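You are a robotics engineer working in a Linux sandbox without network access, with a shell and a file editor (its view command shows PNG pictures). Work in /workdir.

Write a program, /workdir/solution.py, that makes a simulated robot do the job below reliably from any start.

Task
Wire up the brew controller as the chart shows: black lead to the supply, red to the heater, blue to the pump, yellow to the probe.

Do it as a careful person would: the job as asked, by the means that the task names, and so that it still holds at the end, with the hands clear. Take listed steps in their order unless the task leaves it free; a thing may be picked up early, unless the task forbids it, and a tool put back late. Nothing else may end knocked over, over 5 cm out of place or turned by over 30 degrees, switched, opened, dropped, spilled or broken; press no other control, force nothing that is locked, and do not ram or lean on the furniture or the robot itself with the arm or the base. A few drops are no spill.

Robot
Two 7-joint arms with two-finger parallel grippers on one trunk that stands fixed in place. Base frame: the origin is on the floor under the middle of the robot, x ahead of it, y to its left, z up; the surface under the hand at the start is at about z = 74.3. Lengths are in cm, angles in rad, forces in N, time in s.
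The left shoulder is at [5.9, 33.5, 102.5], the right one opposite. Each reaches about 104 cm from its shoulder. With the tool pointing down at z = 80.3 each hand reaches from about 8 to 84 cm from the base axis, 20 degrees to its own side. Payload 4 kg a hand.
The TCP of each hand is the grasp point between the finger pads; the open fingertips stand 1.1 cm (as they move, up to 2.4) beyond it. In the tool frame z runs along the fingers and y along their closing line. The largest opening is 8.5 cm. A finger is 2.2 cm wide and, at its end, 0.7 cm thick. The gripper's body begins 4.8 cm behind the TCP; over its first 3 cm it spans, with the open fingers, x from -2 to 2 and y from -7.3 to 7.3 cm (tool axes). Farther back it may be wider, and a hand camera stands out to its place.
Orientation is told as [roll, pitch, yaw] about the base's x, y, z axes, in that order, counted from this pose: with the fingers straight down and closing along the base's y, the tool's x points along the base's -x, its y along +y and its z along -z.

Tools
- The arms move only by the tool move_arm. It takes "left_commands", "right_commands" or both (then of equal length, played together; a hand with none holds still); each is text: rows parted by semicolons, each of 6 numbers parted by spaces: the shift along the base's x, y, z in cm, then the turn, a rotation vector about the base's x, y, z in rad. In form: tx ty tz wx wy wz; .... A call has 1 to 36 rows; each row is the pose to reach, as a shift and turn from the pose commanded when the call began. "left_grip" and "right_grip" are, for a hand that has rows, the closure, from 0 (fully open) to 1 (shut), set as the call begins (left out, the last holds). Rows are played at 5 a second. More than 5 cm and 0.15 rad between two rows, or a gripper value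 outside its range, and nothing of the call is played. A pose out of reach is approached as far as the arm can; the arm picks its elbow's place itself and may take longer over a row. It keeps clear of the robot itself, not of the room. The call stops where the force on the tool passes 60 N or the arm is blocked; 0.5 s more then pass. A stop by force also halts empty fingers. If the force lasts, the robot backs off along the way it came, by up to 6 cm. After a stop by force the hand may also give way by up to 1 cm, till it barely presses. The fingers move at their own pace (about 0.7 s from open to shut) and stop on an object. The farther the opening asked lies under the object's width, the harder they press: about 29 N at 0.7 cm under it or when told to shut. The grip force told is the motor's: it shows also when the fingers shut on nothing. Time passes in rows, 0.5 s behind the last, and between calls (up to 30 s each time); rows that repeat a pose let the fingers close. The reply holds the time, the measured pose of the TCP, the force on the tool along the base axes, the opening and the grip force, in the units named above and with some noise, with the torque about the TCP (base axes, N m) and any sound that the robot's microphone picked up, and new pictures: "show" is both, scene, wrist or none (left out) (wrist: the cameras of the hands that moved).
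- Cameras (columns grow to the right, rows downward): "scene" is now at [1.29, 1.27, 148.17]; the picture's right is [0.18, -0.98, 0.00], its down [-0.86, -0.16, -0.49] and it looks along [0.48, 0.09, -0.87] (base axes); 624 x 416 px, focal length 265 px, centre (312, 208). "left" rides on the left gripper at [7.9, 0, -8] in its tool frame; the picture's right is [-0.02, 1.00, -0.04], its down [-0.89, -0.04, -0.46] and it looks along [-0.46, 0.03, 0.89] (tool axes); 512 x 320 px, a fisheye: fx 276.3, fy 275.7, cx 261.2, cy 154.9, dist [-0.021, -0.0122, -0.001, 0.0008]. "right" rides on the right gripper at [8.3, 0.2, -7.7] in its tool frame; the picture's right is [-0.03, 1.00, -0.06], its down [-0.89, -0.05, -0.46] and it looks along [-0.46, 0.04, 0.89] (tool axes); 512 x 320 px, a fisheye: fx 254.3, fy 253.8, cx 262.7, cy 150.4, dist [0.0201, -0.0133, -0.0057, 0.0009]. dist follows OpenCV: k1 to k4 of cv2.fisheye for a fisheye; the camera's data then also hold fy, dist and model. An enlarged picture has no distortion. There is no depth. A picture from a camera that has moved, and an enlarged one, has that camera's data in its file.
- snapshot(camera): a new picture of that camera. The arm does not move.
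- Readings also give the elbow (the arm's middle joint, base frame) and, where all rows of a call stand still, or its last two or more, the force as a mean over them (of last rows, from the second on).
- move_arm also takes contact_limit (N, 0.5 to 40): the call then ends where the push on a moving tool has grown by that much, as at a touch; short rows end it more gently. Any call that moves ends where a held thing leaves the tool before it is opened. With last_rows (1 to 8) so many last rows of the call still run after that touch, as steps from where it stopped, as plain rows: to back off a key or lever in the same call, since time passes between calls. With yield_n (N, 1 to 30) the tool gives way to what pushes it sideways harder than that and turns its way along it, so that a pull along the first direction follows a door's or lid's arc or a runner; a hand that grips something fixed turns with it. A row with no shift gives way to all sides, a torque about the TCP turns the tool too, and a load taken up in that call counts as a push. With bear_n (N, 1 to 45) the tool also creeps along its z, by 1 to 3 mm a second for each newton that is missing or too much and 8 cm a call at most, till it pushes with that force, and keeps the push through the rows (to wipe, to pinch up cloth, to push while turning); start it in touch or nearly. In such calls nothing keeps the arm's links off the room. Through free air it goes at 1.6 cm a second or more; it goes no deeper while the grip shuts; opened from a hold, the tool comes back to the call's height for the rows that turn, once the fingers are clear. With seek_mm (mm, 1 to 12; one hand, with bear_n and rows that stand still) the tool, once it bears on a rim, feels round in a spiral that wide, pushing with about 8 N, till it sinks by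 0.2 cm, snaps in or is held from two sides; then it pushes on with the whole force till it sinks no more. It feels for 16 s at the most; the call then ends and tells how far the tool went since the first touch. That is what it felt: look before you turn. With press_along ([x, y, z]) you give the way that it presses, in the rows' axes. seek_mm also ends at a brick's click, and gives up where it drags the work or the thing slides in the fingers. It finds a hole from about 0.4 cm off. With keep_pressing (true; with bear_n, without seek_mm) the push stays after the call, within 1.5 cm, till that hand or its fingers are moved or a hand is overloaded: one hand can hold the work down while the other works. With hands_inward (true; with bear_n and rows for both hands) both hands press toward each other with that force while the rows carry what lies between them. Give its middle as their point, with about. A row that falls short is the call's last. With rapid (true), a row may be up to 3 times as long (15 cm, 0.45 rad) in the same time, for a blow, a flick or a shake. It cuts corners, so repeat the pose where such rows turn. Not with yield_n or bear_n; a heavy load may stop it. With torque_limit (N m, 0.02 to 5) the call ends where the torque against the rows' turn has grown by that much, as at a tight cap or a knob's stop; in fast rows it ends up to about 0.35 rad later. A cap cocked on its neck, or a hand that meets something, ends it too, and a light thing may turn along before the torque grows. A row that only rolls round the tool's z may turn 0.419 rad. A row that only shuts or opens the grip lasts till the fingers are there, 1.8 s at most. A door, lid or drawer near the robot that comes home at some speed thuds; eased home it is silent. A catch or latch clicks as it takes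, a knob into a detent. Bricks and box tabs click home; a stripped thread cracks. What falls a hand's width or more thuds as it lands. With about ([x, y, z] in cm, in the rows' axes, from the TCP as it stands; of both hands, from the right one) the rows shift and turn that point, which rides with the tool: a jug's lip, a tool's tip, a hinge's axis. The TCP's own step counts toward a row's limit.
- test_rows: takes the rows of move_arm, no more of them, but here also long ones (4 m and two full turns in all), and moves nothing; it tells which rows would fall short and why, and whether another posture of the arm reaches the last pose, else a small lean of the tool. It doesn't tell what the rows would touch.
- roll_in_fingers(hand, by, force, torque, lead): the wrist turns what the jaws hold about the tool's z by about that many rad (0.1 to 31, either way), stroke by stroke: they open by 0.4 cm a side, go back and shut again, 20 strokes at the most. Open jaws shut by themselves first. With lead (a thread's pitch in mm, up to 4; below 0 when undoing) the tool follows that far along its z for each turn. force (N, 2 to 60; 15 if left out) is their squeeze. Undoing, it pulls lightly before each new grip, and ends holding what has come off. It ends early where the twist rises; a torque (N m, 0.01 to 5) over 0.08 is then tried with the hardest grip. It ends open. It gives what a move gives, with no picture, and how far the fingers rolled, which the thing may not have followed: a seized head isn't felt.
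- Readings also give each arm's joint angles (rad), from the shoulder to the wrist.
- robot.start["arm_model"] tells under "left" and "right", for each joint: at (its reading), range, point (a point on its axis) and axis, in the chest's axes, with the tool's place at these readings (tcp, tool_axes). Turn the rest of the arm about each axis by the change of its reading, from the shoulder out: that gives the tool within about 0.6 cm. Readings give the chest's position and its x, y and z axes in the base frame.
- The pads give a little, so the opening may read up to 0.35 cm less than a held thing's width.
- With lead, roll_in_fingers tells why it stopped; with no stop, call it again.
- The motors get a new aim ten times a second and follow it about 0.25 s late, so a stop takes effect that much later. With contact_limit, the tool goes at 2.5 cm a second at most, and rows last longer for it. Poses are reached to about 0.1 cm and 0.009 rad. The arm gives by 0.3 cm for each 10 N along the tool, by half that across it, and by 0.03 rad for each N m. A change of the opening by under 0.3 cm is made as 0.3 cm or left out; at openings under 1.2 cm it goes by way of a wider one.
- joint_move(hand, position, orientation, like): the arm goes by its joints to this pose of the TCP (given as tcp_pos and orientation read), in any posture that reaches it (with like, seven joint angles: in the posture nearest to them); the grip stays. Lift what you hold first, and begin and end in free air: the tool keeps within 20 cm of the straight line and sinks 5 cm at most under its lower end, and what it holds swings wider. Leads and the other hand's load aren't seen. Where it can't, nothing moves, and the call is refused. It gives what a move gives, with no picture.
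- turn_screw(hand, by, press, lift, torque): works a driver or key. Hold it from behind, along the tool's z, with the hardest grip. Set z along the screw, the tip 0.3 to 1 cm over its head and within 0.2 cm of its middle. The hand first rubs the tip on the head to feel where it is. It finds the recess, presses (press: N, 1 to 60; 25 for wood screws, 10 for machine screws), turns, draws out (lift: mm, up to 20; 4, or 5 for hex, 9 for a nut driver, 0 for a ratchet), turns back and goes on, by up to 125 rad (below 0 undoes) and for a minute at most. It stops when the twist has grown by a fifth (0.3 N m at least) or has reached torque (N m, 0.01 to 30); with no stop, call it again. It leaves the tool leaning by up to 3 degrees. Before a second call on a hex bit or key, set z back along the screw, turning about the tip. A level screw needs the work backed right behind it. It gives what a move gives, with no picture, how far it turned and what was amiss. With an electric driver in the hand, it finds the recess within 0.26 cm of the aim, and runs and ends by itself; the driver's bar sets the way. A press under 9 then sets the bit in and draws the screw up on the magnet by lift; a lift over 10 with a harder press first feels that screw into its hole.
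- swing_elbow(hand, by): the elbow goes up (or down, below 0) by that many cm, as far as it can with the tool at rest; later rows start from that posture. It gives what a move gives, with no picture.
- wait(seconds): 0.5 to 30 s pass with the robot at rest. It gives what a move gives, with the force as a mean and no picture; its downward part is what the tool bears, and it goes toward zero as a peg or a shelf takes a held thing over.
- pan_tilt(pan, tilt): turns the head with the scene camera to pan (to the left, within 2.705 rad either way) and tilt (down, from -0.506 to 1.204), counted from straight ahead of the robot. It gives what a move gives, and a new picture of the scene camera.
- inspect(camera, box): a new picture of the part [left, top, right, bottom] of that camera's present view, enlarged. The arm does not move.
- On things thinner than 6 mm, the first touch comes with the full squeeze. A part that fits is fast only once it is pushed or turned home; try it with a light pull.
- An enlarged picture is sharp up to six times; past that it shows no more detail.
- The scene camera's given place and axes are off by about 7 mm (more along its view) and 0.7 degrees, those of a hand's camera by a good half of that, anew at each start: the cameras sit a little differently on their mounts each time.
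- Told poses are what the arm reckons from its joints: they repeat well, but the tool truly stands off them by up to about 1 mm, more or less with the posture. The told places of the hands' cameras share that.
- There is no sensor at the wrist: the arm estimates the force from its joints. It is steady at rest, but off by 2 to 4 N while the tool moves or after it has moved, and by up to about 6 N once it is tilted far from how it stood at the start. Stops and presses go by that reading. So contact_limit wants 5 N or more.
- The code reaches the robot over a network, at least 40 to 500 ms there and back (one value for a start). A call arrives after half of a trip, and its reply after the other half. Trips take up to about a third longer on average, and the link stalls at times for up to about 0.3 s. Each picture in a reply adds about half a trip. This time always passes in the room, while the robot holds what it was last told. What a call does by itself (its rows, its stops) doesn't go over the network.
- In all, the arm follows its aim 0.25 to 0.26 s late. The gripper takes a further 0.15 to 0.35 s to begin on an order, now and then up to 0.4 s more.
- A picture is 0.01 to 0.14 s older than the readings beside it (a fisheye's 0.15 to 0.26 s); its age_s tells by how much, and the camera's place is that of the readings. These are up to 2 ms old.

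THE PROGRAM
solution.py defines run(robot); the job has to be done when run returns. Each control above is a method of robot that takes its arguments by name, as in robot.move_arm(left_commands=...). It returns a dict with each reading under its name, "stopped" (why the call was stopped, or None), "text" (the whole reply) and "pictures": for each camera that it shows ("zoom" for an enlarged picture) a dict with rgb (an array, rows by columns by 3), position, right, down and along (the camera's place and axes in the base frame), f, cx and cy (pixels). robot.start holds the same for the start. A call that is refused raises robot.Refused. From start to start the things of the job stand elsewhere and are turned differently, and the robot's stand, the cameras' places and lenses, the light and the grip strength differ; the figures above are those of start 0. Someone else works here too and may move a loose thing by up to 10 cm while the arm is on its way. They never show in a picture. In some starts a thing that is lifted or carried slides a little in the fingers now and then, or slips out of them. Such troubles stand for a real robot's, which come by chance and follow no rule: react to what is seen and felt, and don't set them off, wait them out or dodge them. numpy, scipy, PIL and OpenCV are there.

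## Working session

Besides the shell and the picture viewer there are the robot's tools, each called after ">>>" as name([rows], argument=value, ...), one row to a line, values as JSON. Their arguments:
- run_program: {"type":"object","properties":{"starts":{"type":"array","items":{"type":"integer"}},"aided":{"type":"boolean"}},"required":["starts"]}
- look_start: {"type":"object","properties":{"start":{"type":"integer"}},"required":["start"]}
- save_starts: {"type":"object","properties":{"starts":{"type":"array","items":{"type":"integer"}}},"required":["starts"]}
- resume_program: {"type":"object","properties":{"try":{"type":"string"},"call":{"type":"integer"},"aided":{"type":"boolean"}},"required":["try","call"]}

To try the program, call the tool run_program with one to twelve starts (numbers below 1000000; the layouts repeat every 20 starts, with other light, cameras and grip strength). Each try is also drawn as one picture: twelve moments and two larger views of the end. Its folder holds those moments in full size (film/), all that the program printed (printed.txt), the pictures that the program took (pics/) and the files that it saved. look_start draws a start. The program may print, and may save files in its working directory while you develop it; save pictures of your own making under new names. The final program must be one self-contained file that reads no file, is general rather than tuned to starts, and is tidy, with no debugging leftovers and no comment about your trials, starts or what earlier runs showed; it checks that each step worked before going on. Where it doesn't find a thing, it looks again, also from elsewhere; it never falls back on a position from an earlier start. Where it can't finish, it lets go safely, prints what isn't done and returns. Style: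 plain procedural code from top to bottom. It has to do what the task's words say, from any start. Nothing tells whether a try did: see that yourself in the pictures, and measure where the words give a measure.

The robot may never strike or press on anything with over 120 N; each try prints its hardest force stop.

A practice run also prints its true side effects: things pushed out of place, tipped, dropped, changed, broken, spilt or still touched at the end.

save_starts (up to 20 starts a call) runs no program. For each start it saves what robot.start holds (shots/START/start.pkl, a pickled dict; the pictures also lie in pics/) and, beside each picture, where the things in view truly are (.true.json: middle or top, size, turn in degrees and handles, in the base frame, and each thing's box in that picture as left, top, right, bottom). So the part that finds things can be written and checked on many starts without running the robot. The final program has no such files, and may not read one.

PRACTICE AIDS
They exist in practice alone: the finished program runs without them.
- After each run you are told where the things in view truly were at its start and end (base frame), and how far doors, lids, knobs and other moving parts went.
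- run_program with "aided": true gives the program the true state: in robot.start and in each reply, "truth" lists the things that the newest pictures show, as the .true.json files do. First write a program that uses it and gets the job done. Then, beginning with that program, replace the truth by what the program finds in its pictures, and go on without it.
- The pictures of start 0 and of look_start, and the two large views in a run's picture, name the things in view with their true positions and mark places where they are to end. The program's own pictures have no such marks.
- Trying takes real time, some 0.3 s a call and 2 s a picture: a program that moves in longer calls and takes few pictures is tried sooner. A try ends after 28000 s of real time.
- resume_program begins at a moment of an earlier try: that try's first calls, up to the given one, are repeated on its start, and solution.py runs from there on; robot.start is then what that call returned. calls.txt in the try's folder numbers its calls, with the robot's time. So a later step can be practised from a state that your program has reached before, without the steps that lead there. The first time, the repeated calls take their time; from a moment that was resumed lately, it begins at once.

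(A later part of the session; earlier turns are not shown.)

```bash
cd /workdir && cat dev/a_base.py dev/b_survey.py
```

```text
"""Wires the brew controller: finds the sockets and leads, then plugs in both ends of each lead.

Lengths are in cm. A hand's state is (x, y, z, lean about x, lean about y, yaw), with the yaw counted
through, so that a straight line between two states also says which way the wrist turns.
A plug's pose is (x, y, z of its body's middle, yaw, pitch, roll), its own x along the pin.
"""
from itertools import islice

import cv2
import numpy as np
from scipy import ndimage as ndi
from scipy.optimize import least_squares, linear_sum_assignment
from scipy.spatial.transform import Rotation
import pickle  #dev
np.set_printoptions(suppress=True, linewidth=220, precision=2)  #dev
LOG = open('log.txt', 'w')  #dev
def log(*a): print(*a, file=LOG, flush=True)  #dev
def keep(name, thing): pickle.dump(thing, open(f"{len(S.setdefault('kept', [])):03d}_{name}.pkl", 'wb')); S['kept'].append(name)  #dev
def mark(name, *more):  #dev
    log('  MARK', name, S.get('calls')); pickle.dump(({k: v for k, v in S.items() if k not in ('robot', 'overview')}, more), open(f"mark_{S.get('calls')}.pkl", 'wb'))  #dev
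def restore(robot, path):  #dev
    old, more = pickle.load(open(path, 'rb')); S.update(old, robot=robot, reply=robot.start); return more  #dev

LEADS = {'black': 'SUPPLY', 'red': 'HEATER', 'blue': 'PUMP', 'yellow': 'PROBE'}
SIDE = {'left': 1, 'right': -1}
UP = np.array([0.0, 0.0, 1.0])
DOWN = np.diag([-1.0, 1.0, -1.0])      # the tool's axes at roll = pitch = yaw = 0
HALF = np.array([1.425, 0.775, 0.775])  # half the size of a plug's body
ROUND = 0.3                             # radius of its edges
RING = 1.23                             # radius of the pale disc round a socket
SOCKET_HEIGHT = 4.85                    # of the sockets over the table, until that has been touched
EDGE = -19.5                            # where the table ends before the sockets
TIP = 2.35                              # of the nearly shut fingertips beyond the TCP
BACK = 1.8                              # of the fingers' middle behind the front of the plug that they hold
HANG = 51.0                             # height of the TCP over the table at which a lead hangs free
SHOWN = (8.0, 8.0)                      # how far before and over its socket a plug is shown to the other hand
PUSH = 26.0                             # the hardest push on a plug, in N
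PINS = {colour: (1.4, 0.18, 0.13) if colour == 'yellow' else (0.95, 0.25, 0.23) for colour in LEADS}
                                        # each lead's pin: length, radius, and from how far off it finds its hole

RNG = np.random.default_rng(0)
S = {}                                  # the robot, its last reply and what has been learnt of the scene
S.update(seated={}, popped=False, labels=['SUPPLY', 'HEATER', 'PUMP', 'SUPPLY', 'PROBE', 'HEATER', 'PUMP', 'PROBE'])  #dev


# ---------------------------------------------------------------- geometry

def unit(v):
    return np.asarray(v, float) / np.linalg.norm(v)


def wrap(angle):
    return (angle + np.pi) % (2 * np.pi) - np.pi


def ramp(x, low, high):
    return np.clip((x - low) / (high - low), 0, 1)


def cross(a, b):
    return np.array([a[1] * b[2] - a[2] * b[1], a[2] * b[0] - a[0] * b[2], a[0] * b[1] - a[1] * b[0]])


def rotation(vector):
    return cv2.Rodrigues(np.asarray(vector, float))[0]


def heading(v):
    return np.arctan2(v[1], v[0])


def grid(origin, a, b, span_a, span_b, step):
    """Points on a plane, laid out as a picture: columns along a, rows along b."""
    u = np.arange(span_a[0], span_a[1] + step / 2, step)
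    v = np.arange(span_b[0], span_b[1] + step / 2, step)
    return np.asarray(origin, float) + u[None, :, None] * np.asarray(a) + v[:, None, None] * np.asarray(b)


def climb(score, x, spread, rounds=7, count=160):
    """The vector near x with the best score, by sampling ever more closely round the best."""
    spread = np.array(spread, float)
    for _ in range(rounds):
        tries = x + RNG.normal(size=(count, len(x))) * spread
        tries[0] = x
        best = tries[np.argsort(-score(tries))[:count // 8]]
        x, spread = best.mean(0), 0.35 * spread + 0.75 * best.std(0)
    return x


def set_row(sockets):
    """Row coordinates: along the sockets to the right, into the boxes, and up from the table."""
    right = np.linalg.svd((sockets - sockets.mean(0)) * [1, 1, 0])[2][0]
    right = right * np.sign(right @ (sockets[-1] - sockets[0]))
    S['sockets'], S['axes'] = sockets, np.array([right, cross(UP, right), UP])
    S['origin'] = sockets.mean(0) - SOCKET_HEIGHT * UP
    at = to_row(sockets)[:, 0]
    S['blocks'] = [                               # left, right, front, back, top, bottom
        [at[0] - 3.0, at[0] + 3.0, -0.1, 14.5, 8.6, 0],
        [at[0], at[7] + 3.0, -0.1, 12.0, 8.6, 0],
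        [at[2] - 3.2, at[5] + 3.2, -0.1, 11.0, 12.4, 0],
        [at[7] - 1.0, at[7] + 4.0, 7.0, 12.5, 14.0, 0],
        [-23.5, 23.5, 17.0, 45.0, 42.0, 0]]


def blocks():
    """What stands on the table, in row coordinates: the boxes, the chart and the plugs that are in."""
    return np.array(S['blocks'] + [[e - 0.9, e + 0.9, -4.2, 0, SOCKET_HEIGHT + 0.9, SOCKET_HEIGHT - 0.9]
                                   for e in to_row(S['sockets'])[list(S['seated']), 0]])


def to_row(points):
    return (points - S['origin']) @ S['axes'].T


def from_row(points):
    return S['origin'] + np.asarray(points, float) @ S['axes']


# ---------------------------------------------------------------- arms

def call(name, **arguments):
    reply = getattr(S['robot'], name)(**arguments)
    S['calls'] = S.get('calls', 0) + 1  #dev
    if 'left_tcp_pos' in reply:
        S['reply'] = reply
    S['popped'] |= 'pop' in str(reply.get('heard'))
    if reply.get('truth'): S['truth'] = reply['truth']  #dev
    if reply.get('stopped') or reply.get('heard'): log('   !!', name, reply.get('stopped'), reply.get('heard'))  #dev
    return reply


def other_hand(hand):
    return 'left' if hand == 'right' else 'right'


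def reading(hand, name):
    return np.array(S['reply'][f'{hand}_{name}'])


def tool_pose(hand, reply=None):
    reply = reply or S['reply']
    turn = Rotation.from_euler('xyz', reply[hand + '_orientation']).as_matrix()
    return np.array(reply[hand + '_tcp_pos']), turn @ DOWN


def to_wrist(hand, p, R):
    return p - 30.95 * R[:, 2] - np.array([6.0, 33.0 * SIDE[hand], 102.5])


def nearer_first(place):
    return sorted(SIDE, key=lambda hand: np.linalg.norm(to_wrist(hand, place, DOWN)))


def joints(hand, p, R):
    """Joint angles for a tool pose with the elbow up, or None where it is out of reach."""
    upper, fore, s = 42.08, 31.44, SIDE[hand]
    d = to_wrist(hand, p, R)
    far = np.linalg.norm(d)
    if not 26 < far < 73.0:
        return None
    out = unit(d * [1, 1, 0])
    elbow = np.arccos((far ** 2 - upper ** 2 - fore ** 2) / (2 * upper * fore))
    lift = np.arccos(d[2] / far) - np.arctan2(fore * np.sin(elbow), upper + fore * np.cos(elbow))
    forearm = out * np.sin(lift + elbow) + UP * np.cos(lift + elbow)
    hinge, level, bend = cross(forearm, R[:, 2]), cross(UP, out), np.arccos(forearm @ R[:, 2])
    straight = bend < 0.3 or unit(hinge) @ level < 0.22
    hinge = unit(hinge + straight * level * (0.5 - hinge @ level))
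    twist = np.arctan2(cross(level, hinge) @ forearm, level @ hinge)
    spin = np.arctan2(cross(hinge, -R[:, 1]) @ R[:, 2], hinge @ -R[:, 1])
    if straight and not (S['labels'] and bend < 0.8 and abs(spin) < 2.3):
        return None                               # turned far, as in the survey, a nearly straight wrist flips over
    return np.array([-s * heading(d), lift, 0, elbow, s * twist, bend, s * spin])


def as_state(hand, p, R, q):
    axis = cross(-UP, R[:, 2])
    size = np.linalg.norm(axis)
    lean = axis / (size + 1e-12) * np.arctan2(size, -R[2, 2])
    yaw = heading((rotation(-lean) @ R @ DOWN)[:, 0])
    near = heading(to_wrist(hand, p, R)) + np.pi - SIDE[hand] * (q[6] + q[4] * np.cos(q[5]))
    return np.r_[p, lean[:2], near + wrap(yaw - near)]


def state(hand, p, R):
    """The state for a tool pose, or None where the arm's joints do not allow it."""
    q = joints(hand, p, R)
    if q is None or abs(q[6]) > 2.9 or q[5] > 1.95:
        return None
    return as_state(hand, p, R, q)


def tool_axes(x):
    return rotation([x[3], x[4], 0]) @ rotation([0, 0, x[5]]) @ DOWN


def here(hand):
    return as_state(hand, *tool_pose(hand), reading(hand, 'joint angles'))


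def shifted(x, by):
    return x + np.r_[by, 0, 0, 0]


def hull(opening):
    """Points on the outside of the gripper, its camera and the wrist, in the tool's axes."""
    w = opening / 2
    rings = [(0, 1.1, w + 0.75, TIP), (0, 1.1, w + 1.3, -1.2), (0, 1.3, w + 3.1, -2.8),
             (0, 1.4, w / 2 + 5.0, -4.7), (0, 1.4, 6.8, -6.4), (0, 1.9, 3.5, -4.8), (0, 3.8, 3.8, -10),
             (8, 2.3, 2.3, -7.3), (8, 2.3, 2.3, -12), (-4.5, 1.2, 2, -8.4), (2, 6.2, 4.6, -14),
             (2, 6.2, 4.6, -18), (0, 4.8, 4.8, -24), (0, 5.5, 5.5, -31)]
    return np.array([[x + a * dx, b * dy, z] for x, dx, dy, z in rings for a in (-1, 0, 1) for b in (-1, 0, 1)])


def room(points):
    """How far the nearest of these points stays from what stands on the table."""
    q, b = to_row(points)[:, None], blocks()
    return np.max([b[:, 0] - q[..., 0], q[..., 0] - b[:, 1], b[:, 2] - q[..., 1], q[..., 1] - b[:, 3],
                   q[..., 2] - b[:, 4]], axis=0).min()


def line(a, b, step, spin):
    d = b - a
    count = int(np.ceil(max(np.linalg.norm(d[:3]) / step, (np.linalg.norm(d[3:5]) + abs(d[5])) / spin, 1)))
    return [a + d * i / count for i in range(1, count + 1)]


def eased(hand, x):
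    """The state with its yaw held back as far as needed to keep the wrist off its stop."""
    R = tool_axes(x)
    q = joints(hand, x[:3], R)
    if q is None:
        return x
    spin = SIDE[hand] * q[6] - x[5] + as_state(hand, x[:3], R, q)[5]
    return np.r_[x[:5], x[5] + spin - np.clip(spin, -2.899, 2.899)]


def steps(hand, way, step, spin):
    """The way in short steps, without its start."""
    path = [way[0]]
    for a, b in zip(way, way[1:]):
        for x in line(a, b, step, spin):
            path += line(path[-1], eased(hand, x), 4.9, 1.05 * spin)
    return path[1:]


def passable(hand, way, body, margin=0.3):
    """Whether the arm can follow a way to its end while the body's points keep off the boxes."""
    if any(x is None for x in way) or abs(eased(hand, way[-1])[5] - way[-1][5]) > 0.01:
        return False
    for x in steps(hand, way, 2.5, 0.2):
        R = tool_axes(x)
        if state(hand, x[:3], R) is None or room(x[:3] + body @ R.T) < margin:
            return False
    return True


def rows_text(rows):
    return '; '.join(' '.join(f'{value:.4f}' for value in row) for row in rows)


def move(hand, *goals, step=4.0, spin=0.14, hold=2, opening=None, **limits):
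    """Leads the hand through the states; tells whether it got through."""
    path = steps(hand, [here(hand), *goals], step, spin)
    path += path[-1:] * hold
    if opening is not None:
        limits[hand + '_grip'] = 1 - opening / 8.5
    p, R = tool_pose(hand)
    stopped = False
    while path and not stopped:
        rows = []
        while path and len(rows) < 36 and (not rows or np.linalg.norm(rows[-1][3:]) < 2.8):
            x = path.pop(0)
            rows.append(np.r_[x[:3] - p, Rotation.from_matrix(tool_axes(x) @ R.T).as_rotvec()])
        stopped = call('move_arm', **{hand + '_commands': rows_text(rows)}, **limits)['stopped']
        p, R = x[:3], tool_axes(x)
    log('    ', hand, 'to', to_row(x[:3]), x[3:], 'err', here(hand) - x, 'F', reading(hand, 'wrist_force'), 'open', reading(hand, 'opening'), 't', S['reply']['time_s'])  #dev
    return not stopped


def nudge(hand, shift, turn=(0, 0, 0), rows=2, hold=1):
    """Changes the hand's commanded pose, which under load is not where the hand stands."""
    parts = [np.r_[shift, turn] * min(i / rows, 1) for i in range(1, rows + hold + 1)]
    return call('move_arm', **{hand + '_commands': rows_text(parts)})


def grip(hand, opening):
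    call('move_arm', **{hand + '_commands': '0 0 0 0 0 0', hand + '_grip': 1 - opening / 8.5})
    return float(reading(hand, 'opening'))


def parked(hand):
    return np.array([32, 66 * SIDE[hand], 106, 0, 0, np.pi + 0.9 * SIDE[hand]])


def set_posture(hand):
    """Brings the arm by its joints to its resting place, elbow up and wrist in the middle of its range."""
    x = parked(hand)
    R = tool_axes(x)
    for _ in range(3):
        try:
            call('joint_move', hand=hand, position=x[:3].tolist(), like=joints(hand, x[:3], R).tolist(),
                 orientation=Rotation.from_matrix(R @ DOWN).as_euler('xyz').tolist())
            log('  POSTURE', hand)  #dev
            return
        except S['robot'].Refused:
            call('swing_elbow', hand=hand, by=15)


def clear_view():
    """Swings both arms out to the sides, from wherever they start."""
    shifts = {hand: np.r_[parked(hand)[:3] - tool_pose(hand)[0], 0, 0, 0] for hand in SIDE}
    count = int(max(np.linalg.norm(shift) for shift in shifts.values()) / 4.5) + 1
    call('move_arm', **{hand + '_commands': rows_text([shift * i / count for i in range(1, count + 1)])
                        for hand, shift in shifts.items()})
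    for hand in SIDE:
        set_posture(hand)


def free_way(hand, start, goal):
    """States that lead the empty hand from start to goal over the boxes, or None."""
    body = hull(3.0)
    for height, margin in ((14, 2), (20, 2), (27, 2), (14, 0.3), (11, 0.3), (20, 0.3)):
        a, b = (shifted(x, UP * max(0, S['origin'][2] + height - x[2])) for x in (start, goal))
        middle = (a + b) / 2
        nearer = shifted(middle, S['axes'][1] * min(0, -14 - to_row(middle[:3])[1]))
        for way in ([a, b], [a, nearer, b], [a, np.r_[nearer[:5], a[5]], np.r_[nearer[:5], b[5]], b]):
            if passable(hand, way[:-1] + [eased(hand, b)], body, margin):
                return way + [goal]
    return None


def travel(hand, goal, opening=None):
    park(other_hand(hand))
    way = free_way(hand, here(hand), goal)
    if way is None:
        park(hand)
        way = free_way(hand, here(hand), goal)
    if way is None: log('  NO WAY', hand, here(hand), goal)  #dev
    return way is not None and move(hand, *way, opening=opening)


def park(hand):
    x, goal = here(hand), parked(hand)
    if np.abs(x - goal).max() < 0.3:
        return
    way = free_way(hand, x, goal)
    if way is None:
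        over = shifted(x, UP * max(0, S['origin'][2] + 20 - x[2]))
        way = [over, shifted(over, S['axes'][1] * min(0, -14 - to_row(x[:3])[1])), goal]
    move(hand, *way, hold=0)
    if np.abs(here(hand) - goal).max() > 0.5 or np.abs(reading(hand, 'joint angles')[[2, 4]]).max() > 0.6:
        set_posture(hand)


# ---------------------------------------------------------------- cameras

def camera_axes(c):
    return np.array([c['right'], c['down'], c['along']])


def project(c, points):
    X = (np.atleast_2d(points) - c['position']) @ camera_axes(c).T
    if c.get('model') == 'fisheye':
        r = np.hypot(X[:, 0], X[:, 1]) + 1e-9
        t, k = np.arctan2(r, X[:, 2]), c['dist']
        scale = t * (1 + k[0] * t ** 2 + k[1] * t ** 4 + k[2] * t ** 6 + k[3] * t ** 8) / r
    else:
        scale = 1 / np.maximum(X[:, 2], 1e-3)
    return np.c_[c['cx'] + c['f'] * X[:, 0] * scale, c['cy'] + c.get('fy', c['f']) * X[:, 1] * scale]


def lookup(c, image, points):
    """What an image taken by camera c holds at a table of points; 0 outside it."""
    uv = (project(c, points.reshape(-1, 3)) - 0.5).astype(np.float32).reshape(len(points), -1, 2)
    values = cv2.remap(np.asarray(image, np.float32), uv[..., 0], uv[..., 1], cv2.INTER_LINEAR)
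    return values.reshape(points.shape[:-1] + image.shape[2:])


def in_view(c, points):
    return lookup(c, np.ones(c['rgb'].shape[:2]), points) > 0.99


def silhouette(c, points):
    """A picture that is 1 where the body spanned by these points would show."""
    outline = cv2.convexHull(project(c, points).clip(-9999, 9999).astype(np.int32))
    return cv2.fillConvexPoly(np.zeros(c['rgb'].shape[:2], np.uint8), outline, 1)


def corrected(c, error):
    """The camera's data with the shift and turn of its mount, given in its own axes, put right."""
    axes = camera_axes(c)
    right, down, along = rotation(error[3:]) @ axes
    return dict(c, position=c['position'] + error[:3] @ axes, right=right, down=down, along=along)


def snapshot(name):
    return corrected(call('snapshot', camera=name)['pictures'][name], S['errors'][name])


def present(hand):
    """The hand camera's data where the hand now stands, without taking a picture."""
    c = S['start']['pictures'][hand]
    (p0, R0), (p, R) = tool_pose(hand, S['start']), tool_pose(hand)
    right, down, along = camera_axes(c) @ R0 @ R.T
    return dict(c, position=p + (c['position'] - p0) @ R0 @ R.T, right=right, down=down, along=along)


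def zoom(name, points):
    """An enlarged picture of the part of a camera's view that holds these points."""
    c = S['head'] if name == 'scene' else present(name)
    size = np.array(c['rgb'].shape[1::-1])
    uv = project(corrected(c, S['errors'][name]), points.reshape(-1, 3))
    low = np.clip(uv.min(0), 0, size - 40)
    high = np.clip(uv.max(0), low + 40, size)
    picture = call('inspect', camera=name, box=[int(v) for v in (*low, *high)])['pictures']['zoom']
    return corrected(picture, S['errors'][name])


def aimed(hand, target, R, distance):
    """The state with tool axes R in which the hand's camera has the target just over its picture's middle."""
    c = S['start']['pictures'][hand]
    p0, R0 = tool_pose(hand, S['start'])
    look = unit(c['along'] - 0.15 * np.array(c['down']))
    return state(hand, target - R @ R0.T @ (distance * look + c['position'] - p0), R)


# ---------------------------------------------------------------- sockets

def ring_score(c, points, radius):
    """How much each point of a plane looks like the middle of a pale disc with a dark hole."""
    step = np.linalg.norm(points[0, 1] - points[0, 0])
    k = int(round(1.3 * radius / step))
    d = np.hypot(*np.mgrid[-k:k + 1, -k:k + 1]) * step
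    disc = np.clip((radius - d) / step + 0.5, 0, 1) - 1.3 * np.clip((0.25 * radius - d) / step + 0.5, 0, 1)
    score = cv2.matchTemplate(lookup(c, c['rgb'].mean(2), points), disc.astype(np.float32),
                              cv2.TM_CCOEFF_NORMED, mask=(d <= 1.3 * radius).astype(np.float32))
    return np.pad(np.nan_to_num(score, posinf=0, neginf=0), k) * in_view(c, points)


def rough_sockets(c, floor):
    """The eight discs in a line that the head's picture shows, from left to right, or None."""
    plane = grid([0, 0, 79], [0, -1, 0], [-1, 0, 0], (-80, 80), (-100, -35), 0.15)
    score = ring_score(c, plane, 1.15)
    peaks = (score == ndi.maximum_filter(score, 15)) & (score > floor)
    order = np.argsort(-score[peaks])[:40]
    points, score = plane[peaks][order], score[peaks][order]
    best, found = 0, None
    for first in points:
        for last in points:
            length = np.linalg.norm(last - first)
            if not 36 < length < 52 or (last - first)[1] > -0.7 * length:
                continue
            along, off = (points - first) @ unit(last - first), (points - first) @ cross(UP, unit(last - first))
            row = np.flatnonzero((np.abs(off) < 0.7) & (along > -0.1) & (along < length + 0.1))[:8]
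            row = row[np.argsort(along[row])]
            if len(row) == 8 and np.diff(along[row]).min() > 3.5 and score[row].sum() > best:
                best, found = score[row].sum(), points[row]
    return found


def ring_centre(c, guess):
    """Where the picture shows the middle of the disc near guess, on the front's plane; or None."""
    right = S['axes'][0]
    plane = grid(guess, right, -UP, (-3, 3), (-3, 3), 0.05)
    score = ring_score(c, plane, RING)
    if score.max() < 0.55:
        return None
    centre = plane.reshape(-1, 3)[score.argmax()]
    angle, radius = np.linspace(0, 2 * np.pi, 48, endpoint=False), np.arange(0.85, 1.6, 0.01)
    terms = np.c_[np.cos(angle), np.sin(angle), np.ones(48), np.cos(2 * angle), np.sin(2 * angle)]
    for _ in range(2):
        spokes = centre + (terms[:, :1] * right + terms[:, 1:2] * UP)[:, None] * radius[:, None]
        if not in_view(c, spokes).all():
            return None
        fall = np.maximum(-ndi.gaussian_filter1d(lookup(c, c['rgb'].mean(2), spokes), 4, axis=1, order=1), 0)
        weight = np.maximum(fall - 0.5 * fall.max(1, keepdims=True), 0) + 1e-9
        edge = weight @ radius / weight.sum(1)
        good = np.ones(48, bool)
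        for _ in range(4):                        # a cord may lie across part of the rim
            fit = np.linalg.lstsq(terms[good], edge[good], rcond=None)[0]
            miss = np.abs(edge - terms @ fit)
            good = miss < max(0.04, 2.5 * np.median(miss))
        centre = centre + fit[0] * right + fit[1] * UP
    return centre if (miss < 0.045).sum() >= 36 else None


def see_rings(c):
    rays = S['sockets'] - c['position']
    rays /= np.linalg.norm(rays, axis=1, keepdims=True)
    facing = np.flatnonzero((rays @ S['axes'][1] > 0.4) & (rays @ c['along'] > 0.6))
    found = {k: ring_centre(c, S['sockets'][k]) for k in facing}
    return {k: centre for k, centre in found.items() if centre is not None}


def row_shift(pictures):
    """The shift of the whole row that lays it best on the discs in all the pictures."""
    (right, inward, _), middle = S['axes'], S['sockets'].mean(0)
    span = np.arange(-5, 5.01, 0.3)
    shifts = np.stack(np.meshgrid(span, span, span), -1).reshape(-1, 3)
    total = np.zeros(len(shifts))
    for c in pictures:
        score = ring_score(c, grid(middle, right, -UP, (-36, 36), (-12, 12), 0.15), RING)
        score = cv2.GaussianBlur(ndi.maximum_filter(np.maximum(score - 0.45, 0), 7), (0, 0), 2)
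        rays = S['sockets'] + shifts[:, None] - c['position']
        hits = c['position'] - middle + rays * ((middle - c['position']) @ inward / (rays @ inward))[..., None]
        total += ndi.map_coordinates(score, [(12 - hits[..., 2]) / 0.15, (36 + hits @ right) / 0.15], order=0).sum(1)
    return shifts[total.argmax()]


def adjust(views):
    """Fits the sockets' places and the errors of the cameras' mounts to the discs seen in all views."""
    names, guess = list(S['errors']), S['sockets']

    def misses(x):
        sockets, errors, slack = x[:24].reshape(8, 3), x[24:42].reshape(3, 6), x[42:].reshape(-1, 3)
        out = []
        for (name, c, rings), off in zip(views, slack):
            true = corrected(c, errors[names.index(name)])
            seen = (np.array(list(rings.values())) - c['position']) @ camera_axes(c).T
            due = (sockets[list(rings)] - true['position'] - off) @ camera_axes(true).T
            seen *= (np.linalg.norm(due, axis=1) / np.linalg.norm(seen, axis=1))[:, None]
            out.append((due - seen).ravel() / (0.1 if name == 'scene' else 0.02))
        return np.concatenate(out + [
            (errors / [0.4, 0.4, 0.4, 0.008, 0.008, 0.008]).ravel(), slack.ravel() / 0.04,
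            (sockets - guess).ravel() / 3, np.diff(sockets[2:6], 2, axis=0).ravel() / 0.03,
            np.diff(sockets, axis=0) @ S['axes'][1] / 0.4])

    x = least_squares(misses, np.r_[guess.ravel(), np.zeros(18 + 3 * len(views))], loss='soft_l1', f_scale=2).x
    S['errors'] = dict(zip(names, x[24:42].reshape(3, 6)))
    set_row(x[:24].reshape(8, 3))
    log('survey', [len(v[2]) for v in views], 'spacing', np.diff(to_row(S['sockets'])[:, 0]), 'n', to_row(S['sockets'])[:, 1], 'z', S['sockets'][:, 2], 'slack', np.abs(x[42:]).max(), S['origin'], heading(S['axes'][1]))  #dev


def ring_views(hand):
    """States from which the hand's camera sees the sockets while turned in many different ways."""
    right, inward, _ = S['axes']
    targets = (2, 4, 1, 6, 0) if hand == 'left' else (5, 3, 6, 1, 7)
    views = []
    for turn, lean in ((0.3, 0.35), (0.9, 0.5), (1.6, 0.75), (2.4, 0.95), (3.14, 1.05), (3.9, 0.95),
                       (4.7, 0.75), (5.4, 0.5), (6.0, 0.35)):
        R = rotation(UP * (heading(inward) + turn)) @ DOWN
        options = [aimed(hand, S['sockets'][k], rotation(right * lean * part) @ R, 24)
                   for part in (1, 0.8) for k in targets]
        views += [x for x in options if x is not None][:1]
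    chain = [parked(hand)]
    for x in sorted(views, key=lambda x: x[5]):
        if passable(hand, [chain[-1], x], hull(8.5), 3.0):
            chain.append(x)
    return chain[1:]


def word_score(image, word):
    """How well a word, drawn in some size near that of the labels, matches a part of the image."""
    drawn = np.zeros((80, 320), np.uint8)
    cv2.putText(drawn, word, (10, 60), cv2.FONT_HERSHEY_SIMPLEX, 2, 255, 6)
    x, y, w, h = cv2.boundingRect(drawn)
    sized = (np.pad(cv2.resize(np.float32(drawn[y:y + h, x:x + w]), (wide, high), interpolation=cv2.INTER_AREA), 2)
             for wide in range(76, 93, 2) for high in range(15, 24, 2))
    return max(cv2.matchTemplate(image, cv2.GaussianBlur(one, (0, 0), 1), cv2.TM_CCOEFF_NORMED).max() for one in sized)


def read_labels():
    """The word over each socket; every word stands once on the controller and once on a unit beside it."""
    words, scores = list(LEADS.values()), []
    planes = np.array([grid(socket, S['axes'][0], -UP, (-2.9, 2.9), (-3.4, -1.2), 0.05) for socket in S['sockets']])
    for half in (planes[:4], planes[4:]):
        c = zoom('scene', half)
        keep('labels', (c, half))  #dev
        scores += [[word_score(lookup(c, c['rgb'].mean(2), plane), word) for word in words] for plane in half]
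    S['dbg'] = np.array(scores)  #dev
    labels = np.empty(8, object)
    for group in ([2, 3, 4, 5], [0, 1, 6, 7]):
        labels[group] = [words[j] for j in linear_sum_assignment(-np.array(scores)[group])[1]]
    log('labels', *labels, np.diff(np.sort(scores, axis=1))[:, -1])  #dev
    return list(labels)


def survey():
    """Finds the sockets with the head, then measures them with both hands; tells whether that worked."""
    S['errors'] = {name: np.zeros(6) for name in ('left', 'right', 'scene')}
    for pan, near, far, floor in ((0, 48, 85, 0.45), (0.3, 42, 95, 0.4), (-0.3, 42, 95, 0.4), (0.1, 42, 95, 0.3)):
        S['head'] = call('pan_tilt', pan=pan, tilt=0.88)['pictures']['scene']
        front = zoom('scene', np.array([[x, 55 * side + 60 * pan, 79] for x in (near, far) for side in (-1, 1)]))
        rough = rough_sockets(front, floor)
        if rough is not None:
            break
    else:
        return False
    set_row(rough)
    shots = []
    for hand in SIDE:
        views = ring_views(hand)
        passed = []
        for i, x in enumerate(views):
            passed.append(x)
            if i in np.round(np.linspace(0, len(views) - 1, 5)):
                move(hand, *passed)
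                shots.append((hand, snapshot(hand)))
                passed = []
        park(hand)
    set_row(rough + row_shift([c for _, c in shots]))
    views = [(hand, c, see_rings(c)) for hand, c in shots]
    views = [view for view in views if view[2]]
    adjust(views + [('scene', front, dict(enumerate(rough)))])
    keep('survey', (shots, front, rough, S['sockets'], S['errors']))  #dev
    if len(views) < 4:
        return False
    S['labels'] = read_labels()
    return True



def open_sockets(colour):
    return [k for k, label in enumerate(S['labels']) if label == LEADS[colour] and k not in S['seated']]
```

```bash
cd /workdir && cat dev/c_plugs.py
```

```text
# ---------------------------------------------------------------- plugs in pictures

def table_colour(c, points):
    seen = in_view(c, points)
    pixels = lookup(c, c['rgb'], points)[seen] if seen.any() else c['rgb'].reshape(-1, 3)
    return np.median(pixels, 0)


def tints(c, table):
    """For each lead a picture that runs from 0 on the table to 1 on that lead's colour."""
    own = np.log(cv2.GaussianBlur(c['rgb'].astype(np.float32), (0, 0), 0.8) + 8)
    r, g, b = np.moveaxis(own - np.log(table + 8).astype(np.float32), 2, 0)
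    cool, warm_table = own[..., 2] - own[..., 0], float(np.log((table[0] + 8) / (table[2] + 8)))
    red, blue = ramp(r - g, 0.16, 0.46), ramp(cool, 0.05, 0.35)
    grey = ramp(-cool, 0.7 * warm_table + 0.15, 0.4 * warm_table + 0.08) * ramp(cool, 0.35, 0.15) * (1 - red)
    dark = ramp(np.minimum(b - r, 0.3) - r, 0.5, 0.9)
    thin = ramp(cv2.morphologyEx(g, cv2.MORPH_BLACKHAT, np.ones((9, 9))), 0.3, 0.55) * ramp(r, -0.4, -0.6)
    black = np.maximum(dark * ndi.maximum_filter(grey * dark, 3), thin)   # a thin cord takes on the table's hue
    return {'black': black * (1 - ndi.maximum_filter(np.maximum(red * ramp(r, -1.0, -0.7), blue), 5)),
            'red': red, 'blue': blue,
            'yellow': ramp(g - b, 0.16, 0.46) * ramp(g, -0.7, -0.4) * (1 - red)}


def plug_axes(poses):
    return Rotation.from_euler('ZYX', poses[..., 3:6]).as_matrix()


def body_edges():
    """Points along the twelve edges of a plug's body, each with its edge's side and direction."""
    found = []
    for axis in range(3):
        along = np.roll([1, 0, 0], axis)
        for side in (np.roll([0, a, b], axis) for a in (-1, 1) for b in (-1, 1)):
            for t in (-0.85, -0.51, -0.17, 0.17, 0.51, 0.85) if axis == 0 else (-0.95, -0.7, 0.7, 0.95):
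                found.append((side, along, (side + t * along) * (HALF - ROUND)))
    return [np.array(column, float) for column in zip(*found)]


EDGE_SIDE, EDGE_ALONG, EDGE_POINT = body_edges()


def plug_score(poses, views, band):
    """Near 1 where the tint fills a plug's outline, ends within band of it and runs on as a cord."""
    R, total = plug_axes(poses), 0
    tail = np.array([[-2.0, 0, 0], [-2.4, 0, 0], [-2.8, 0, 0]])
    for c, tint in views:
        def at(local):
            return lookup(c, tint, poses[:, None, :3] + local @ R.transpose(0, 2, 1))

        eye = np.einsum('nji,nj->ni', R, c['position'] - poses[:, :3])
        rays = eye[:, None] - EDGE_POINT
        rays /= np.linalg.norm(rays, axis=2, keepdims=True)
        out = np.cross(EDGE_ALONG, rays)
        size = np.linalg.norm(out, axis=2)
        out *= (np.sign((out * EDGE_SIDE).sum(2)) / (size + 1e-9))[..., None]
        weight = size * ((rays * EDGE_SIDE > 0).sum(2) == 1) * np.where(EDGE_ALONG[:, 0], 1, 0.7)
        edge = at(EDGE_POINT + out * (ROUND - band)) - at(EDGE_POINT + out * (ROUND + band))
        flank = np.cross([1, 0, 0], eye)[:, None]
        flank *= 0.65 / np.linalg.norm(flank, axis=2, keepdims=True)
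        cord = at(tail) - 0.5 * (at(tail + flank) + at(tail - flank)) - 0.4 * at(-1.15 * tail)
        total = total + 0.75 * (edge * weight).sum(1) / weight.sum(1) + 0.25 * cord.mean(1)
    return total / len(views)


def distinct(plugs):
    kept = []
    for plug in sorted(plugs, key=lambda plug: -plug['score']):
        if all(np.linalg.norm((plug['pose'] - other['pose'])[:3]) > 1.4 for other in kept):
            kept.append(plug)
    return kept


def find_plugs(c, tint, plane, colour):
    """The plugs of one colour that lie on a level plane, the surest first."""
    step = np.linalg.norm(plane[0, 1] - plane[0, 0])
    k = int(0.6 / step)
    disc = np.hypot(*np.mgrid[-k:k + 1, -k:k + 1]) * step <= 0.6
    filled = cv2.filter2D(lookup(c, tint, plane), -1, (disc / disc.sum()).astype(np.float32))
    blob = cv2.GaussianBlur(filled, (0, 0), 0.4 / step) - 0.7 * cv2.GaussianBlur(filled, (0, 0), 1.8 / step)
    peaks = (blob == ndi.maximum_filter(blob, int(1.2 / step))) & (filled > 0.55) & (blob > 0.15)
    peaks &= ~hidden(c, plane) & ndi.minimum_filter(in_view(c, plane), int(3 / step))
    span = np.linspace(-0.7, 0.7, 5)
    offsets = np.array([[x, y, 0, yaw, 0, 0] for x in span for y in span for yaw in np.arange(24) * np.pi / 12])
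    found = []
    for point in plane[peaks][np.argsort(-blob[peaks])[:10]]:
        poses = offsets + np.r_[point, 0, 0, 0]
        score = plug_score(poses, [(c, tint)], 0.35)
        if score.max() > 0.35:
            pose = climb(lambda poses: plug_score(poses, [(c, tint)], 0.2), poses[score.argmax()],
                         [0.2, 0.2, 0, 0.15, 0, 0], 5, 96)
            found.append({'colour': colour, 'pose': pose, 'score': plug_score(pose[None], [(c, tint)], 0.28)[0]})
    return distinct([plug for plug in found if plug['score'] > 0.5])


def find_cord(colour):
    """Straight stretches of a lead's cord, each like a plug that lies along it; best with bare table beside it."""
    right, inward, _ = S['axes']
    down, along = np.mgrid[-11:12, -11:12] * 0.2
    angles, found = np.arange(18) * np.pi / 18, []
    for c, maps, plane in S['overview']:
        low = plane - 0.5 * UP
        own, every = lookup(c, maps[colour], low), lookup(c, np.max(list(maps.values()), axis=0), low)
        if colour == 'black':                     # the shaded side of another cord looks black too
            own = own - ndi.maximum_filter(lookup(c, maps['red'] + maps['blue'] + maps['yellow'], low), 5)
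        scores = []
        for angle in angles:
            short = np.abs(along * np.cos(angle) - down * np.sin(angle)) < 1.5
            off = np.abs(along * np.sin(angle) + down * np.cos(angle))
            core, flanks = short & (off < 0.15), short & (off > 0.55) & (off < 1.8)
            filled = cv2.filter2D(own, -1, core / core.sum())
            scores.append(filled * (filled > 0.45) * np.exp(-4 * cv2.filter2D(every, -1, flanks / flanks.sum())))
        best = np.max(scores, axis=0) * ~hidden(c, low) * (to_row(low)[..., 1] > EDGE + 1)
        for i, j in np.argwhere(best > np.maximum(0.9 * ndi.maximum_filter(best, 3), 0.15)):
            yaw = heading(right) + angles[np.argmax([score[i, j] for score in scores])]
            found.append({'pose': np.r_[plane[i, j], yaw, 0, 0], 'score': best[i, j]})
    return distinct(found)


def hidden(c, points):
    """Where the camera's line of sight to points on the table meets a box, a plugged plug or no table."""
    q, eye = to_row(points), to_row(c['position'])
    out = (q[..., 1] < EDGE - 1.5) | (np.abs(q[..., 0]) > 66)
    for b in blocks():
        for height in np.linspace(max(b[5], 0.8), min(b[4], 14) - 0.3, 7):
            p = q + (eye - q) * ((height - q[..., 2]) / (eye[2] - q[..., 2]))[..., None]
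            out |= (p[..., 0] > b[0]) & (p[..., 0] < b[1]) & (p[..., 1] > b[2]) & (p[..., 1] < b[3])
    return out


def level_plane(middle, wide, deep, step, height=HALF[2]):
    right, inward, _ = S['axes']
    return grid(np.r_[middle[:2], S['origin'][2] + height], right, -inward, (-wide, wide), (-deep, deep), step)


def look_round():
    """All loose plugs that the head sees; also keeps its pictures of the leads."""
    for hand in SIDE:
        park(hand)
    plugs, S['overview'] = [], []
    planes = [level_plane(from_row([e, 5, 0]), 26, 28, 0.2) for e in (0, -46, 46)]
    for plane in planes:
        c = zoom('scene', plane[[0, -1]][:, [0, -1]])
        if not S['overview']:
            table = table_colour(c, level_plane(from_row([0, -10, 0]), 24, 7, 0.5))
        maps = tints(c, table)
        S['overview'].append((c, maps, plane))
        plugs += [plug for colour in LEADS if open_sockets(colour) for plug in find_plugs(c, maps[colour], plane, colour)]
    keep('round', [c for c, _, _ in S['overview']])  #dev
    return distinct(plugs)


def look_close(hand, point, wide):
    """The loose plugs that the hand's camera sees round a point on the table."""
    plane = level_plane(point, wide, wide, 0.15)
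    c = zoom(hand, plane[[0, -1]][:, [0, -1]])
    maps = tints(c, table_colour(c, np.where(hidden(c, plane)[..., None], c['position'] + 9 * UP, plane)))
    (p, R), half = tool_pose(hand), reading(hand, 'opening') / 2
    finger = np.array([[x, half + y, z] for x in (-1.3, 1.3) for y, z in ((-0.2, TIP), (1, TIP), (-0.2, -3), (3.5, -3))])
    for side in (-1, 1):
        maps['black'] *= 1 - silhouette(c, p + finger * [1, side, 1] @ R.T)
    keep('close', (hand, c, point, here(hand), S.get('truth')))  #dev
    plugs = [plug for colour in LEADS if open_sockets(colour) for plug in find_plugs(c, maps[colour], plane, colour)]
    for plug in plugs:
        views = [(c, maps[plug['colour']])]
        plug['pose'] = climb(lambda poses: plug_score(poses, views, 0.1), plug['pose'], [0.1, 0.1, 0, 0.06, 0, 0])
    return distinct([plug for plug in plugs if plug['score'] > 0.62])


def table_views(place):
    """Yields each hand and state from which a camera sees a place on the table, looking toward the row's middle."""
    right = S['axes'][0]
    R = rotation(UP * heading(-to_row(place)[0] * right)) @ DOWN
    for lean in (0, 0.3, 0.55):
        for hand in nearer_first(place):
            x = aimed(hand, place, rotation(lean * right) @ R, 32)
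            if x is not None and free_way(hand, parked(hand), x):
                yield hand, x


def search(colour):
    """Goes over the table with the hands' cameras; gives the plugs in the first view with one of this colour."""
    cords = [cord['pose'][:3] for cord in find_cord(colour) if cord['score'] > 0.6]
    places = [from_row([side * e, n, HALF[2]]) for side in (-1, 1) for e, n in ((34, 11), (38, -8), (12, -10))]
    for place in sorted(places, key=lambda place: sum(np.linalg.norm(cord - place) for cord in cords)):
        hand, x = next(table_views(place), (None, None))
        if hand and travel(hand, x, opening=8.5):
            plugs = look_close(hand, place, 15)
            log('  search', to_row(place), hand, [(p['colour'], to_row(p['pose'][:3]), round(p['score'], 2)) for p in plugs])  #dev
            if any(plug['colour'] == colour for plug in plugs):
                return plugs
    return []


def profile(colour):
    """Points on a plug's outline as seen from the side, from its front, each with its outward direction."""
    length, radius, _ = PINS[colour]
    flanks = ([(x, 0.9) for x in np.linspace(-2.65, -0.15, 13)] + [(-4.2, 0.24)]
              + [(x, 0.43 + 0.115 * (x + 2.85)) for x in np.linspace(-3.9, -3.0, 6)]
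              + [(x, radius) for x in np.linspace(0.12, length - 0.25, 6)])
    ends = [(x, z, out) for x, out in ((0.02, 1), (-2.87, -1)) for z in (0.45, 0.57, 0.7)] + [(length, 0.04, 1)]
    return np.array([(x, s * z, 0, s) for x, z in flanks for s in (-1, 1)]
                    + [(x, s * z, out, 0) for x, z, out in ends for s in (-1, 1)])


def side_fit(c, colour, front, axes, tool):
    """How far a held plug is ahead of, over and nose-down from where it is thought to be, and how sure that is."""
    step, (p, R), outline = 0.025, tool, profile(colour)
    plane = grid(front - BACK * axes[:, 0], axes[:, 0], axes[:, 2], (-5, 5), (-5, 5), step)
    corners = np.array([[x, y, z] for y in (-1.6, 1.6) for s in (-1, 1)
                        for x, z in ((1.2 * s, -5), (1.15 * s, TIP - 0.3), (0.8 * s, TIP))])
    bare = 1 - ndi.maximum_filter(lookup(c, silhouette(c, p + corners @ R.T), plane), 9)
    shade = cv2.GaussianBlur(np.log(lookup(c, c['rgb'], plane) + 20), (0, 0), 1)
    swell = outline[:, 3] * (np.abs(outline[:, 1]) > 0.8)        # the square body looks wider or narrower as it rolls

    def score(poses, band, hidden_score=0.4):
        cos, sin = np.cos(poses[:, 2:3]), np.sin(poses[:, 2:3])

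        def at(image, off):
            x, z = (outline[:, :2] + off + [BACK, 0]).T
            z = z + swell * poses[:, 3:].clip(-0.13, 0.08)
            u, v = 5 + poses[:, :1] + cos * x + sin * z, 5 + poses[:, 1:2] - sin * x + cos * z
            return cv2.remap(image, np.float32(u / step), np.float32(v / step), cv2.INTER_LINEAR)

        across, along = (np.linalg.norm(at(shade, off) - at(shade, -off), axis=2)
                         for off in (band * outline[:, 2:], band * outline[:, :1:-1]))
        edge, seen = np.maximum(across - along, 0) / (across + 0.2), at(bare, 0)
        if hidden_score is None:
            return (edge * seen).sum(1) / seen.sum(1)
        return (edge * seen + hidden_score * (1 - seen)).mean(1) - 0.01 * (poses[:, :2] ** 2).sum(1)

    def sharp(poses):
        return score(poses, 0.04) + score(poses, 0.08)

    poses, fits = np.mgrid[-1.2:1.21:0.1, -1.0:1.61:0.08, -0.6:0.81:0.04, 0:1].reshape(4, -1).T, []
    rough = score(poses, 0.1)
    for _ in range(6):
        start = poses[rough.argmax()]
        rough[np.all(np.abs(poses - start) < [0.25, 0.1, 0.06, 1], axis=1)] = -1
        fits.append(climb(sharp, start, [0.06, 0.05, 0.025, 0.06]))
    pose = fits[sharp(np.array(fits)).argmax()]
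    S['dbg'] = plane  #dev
    return pose[:3], score(pose[None], 0.1, None)[0]
```

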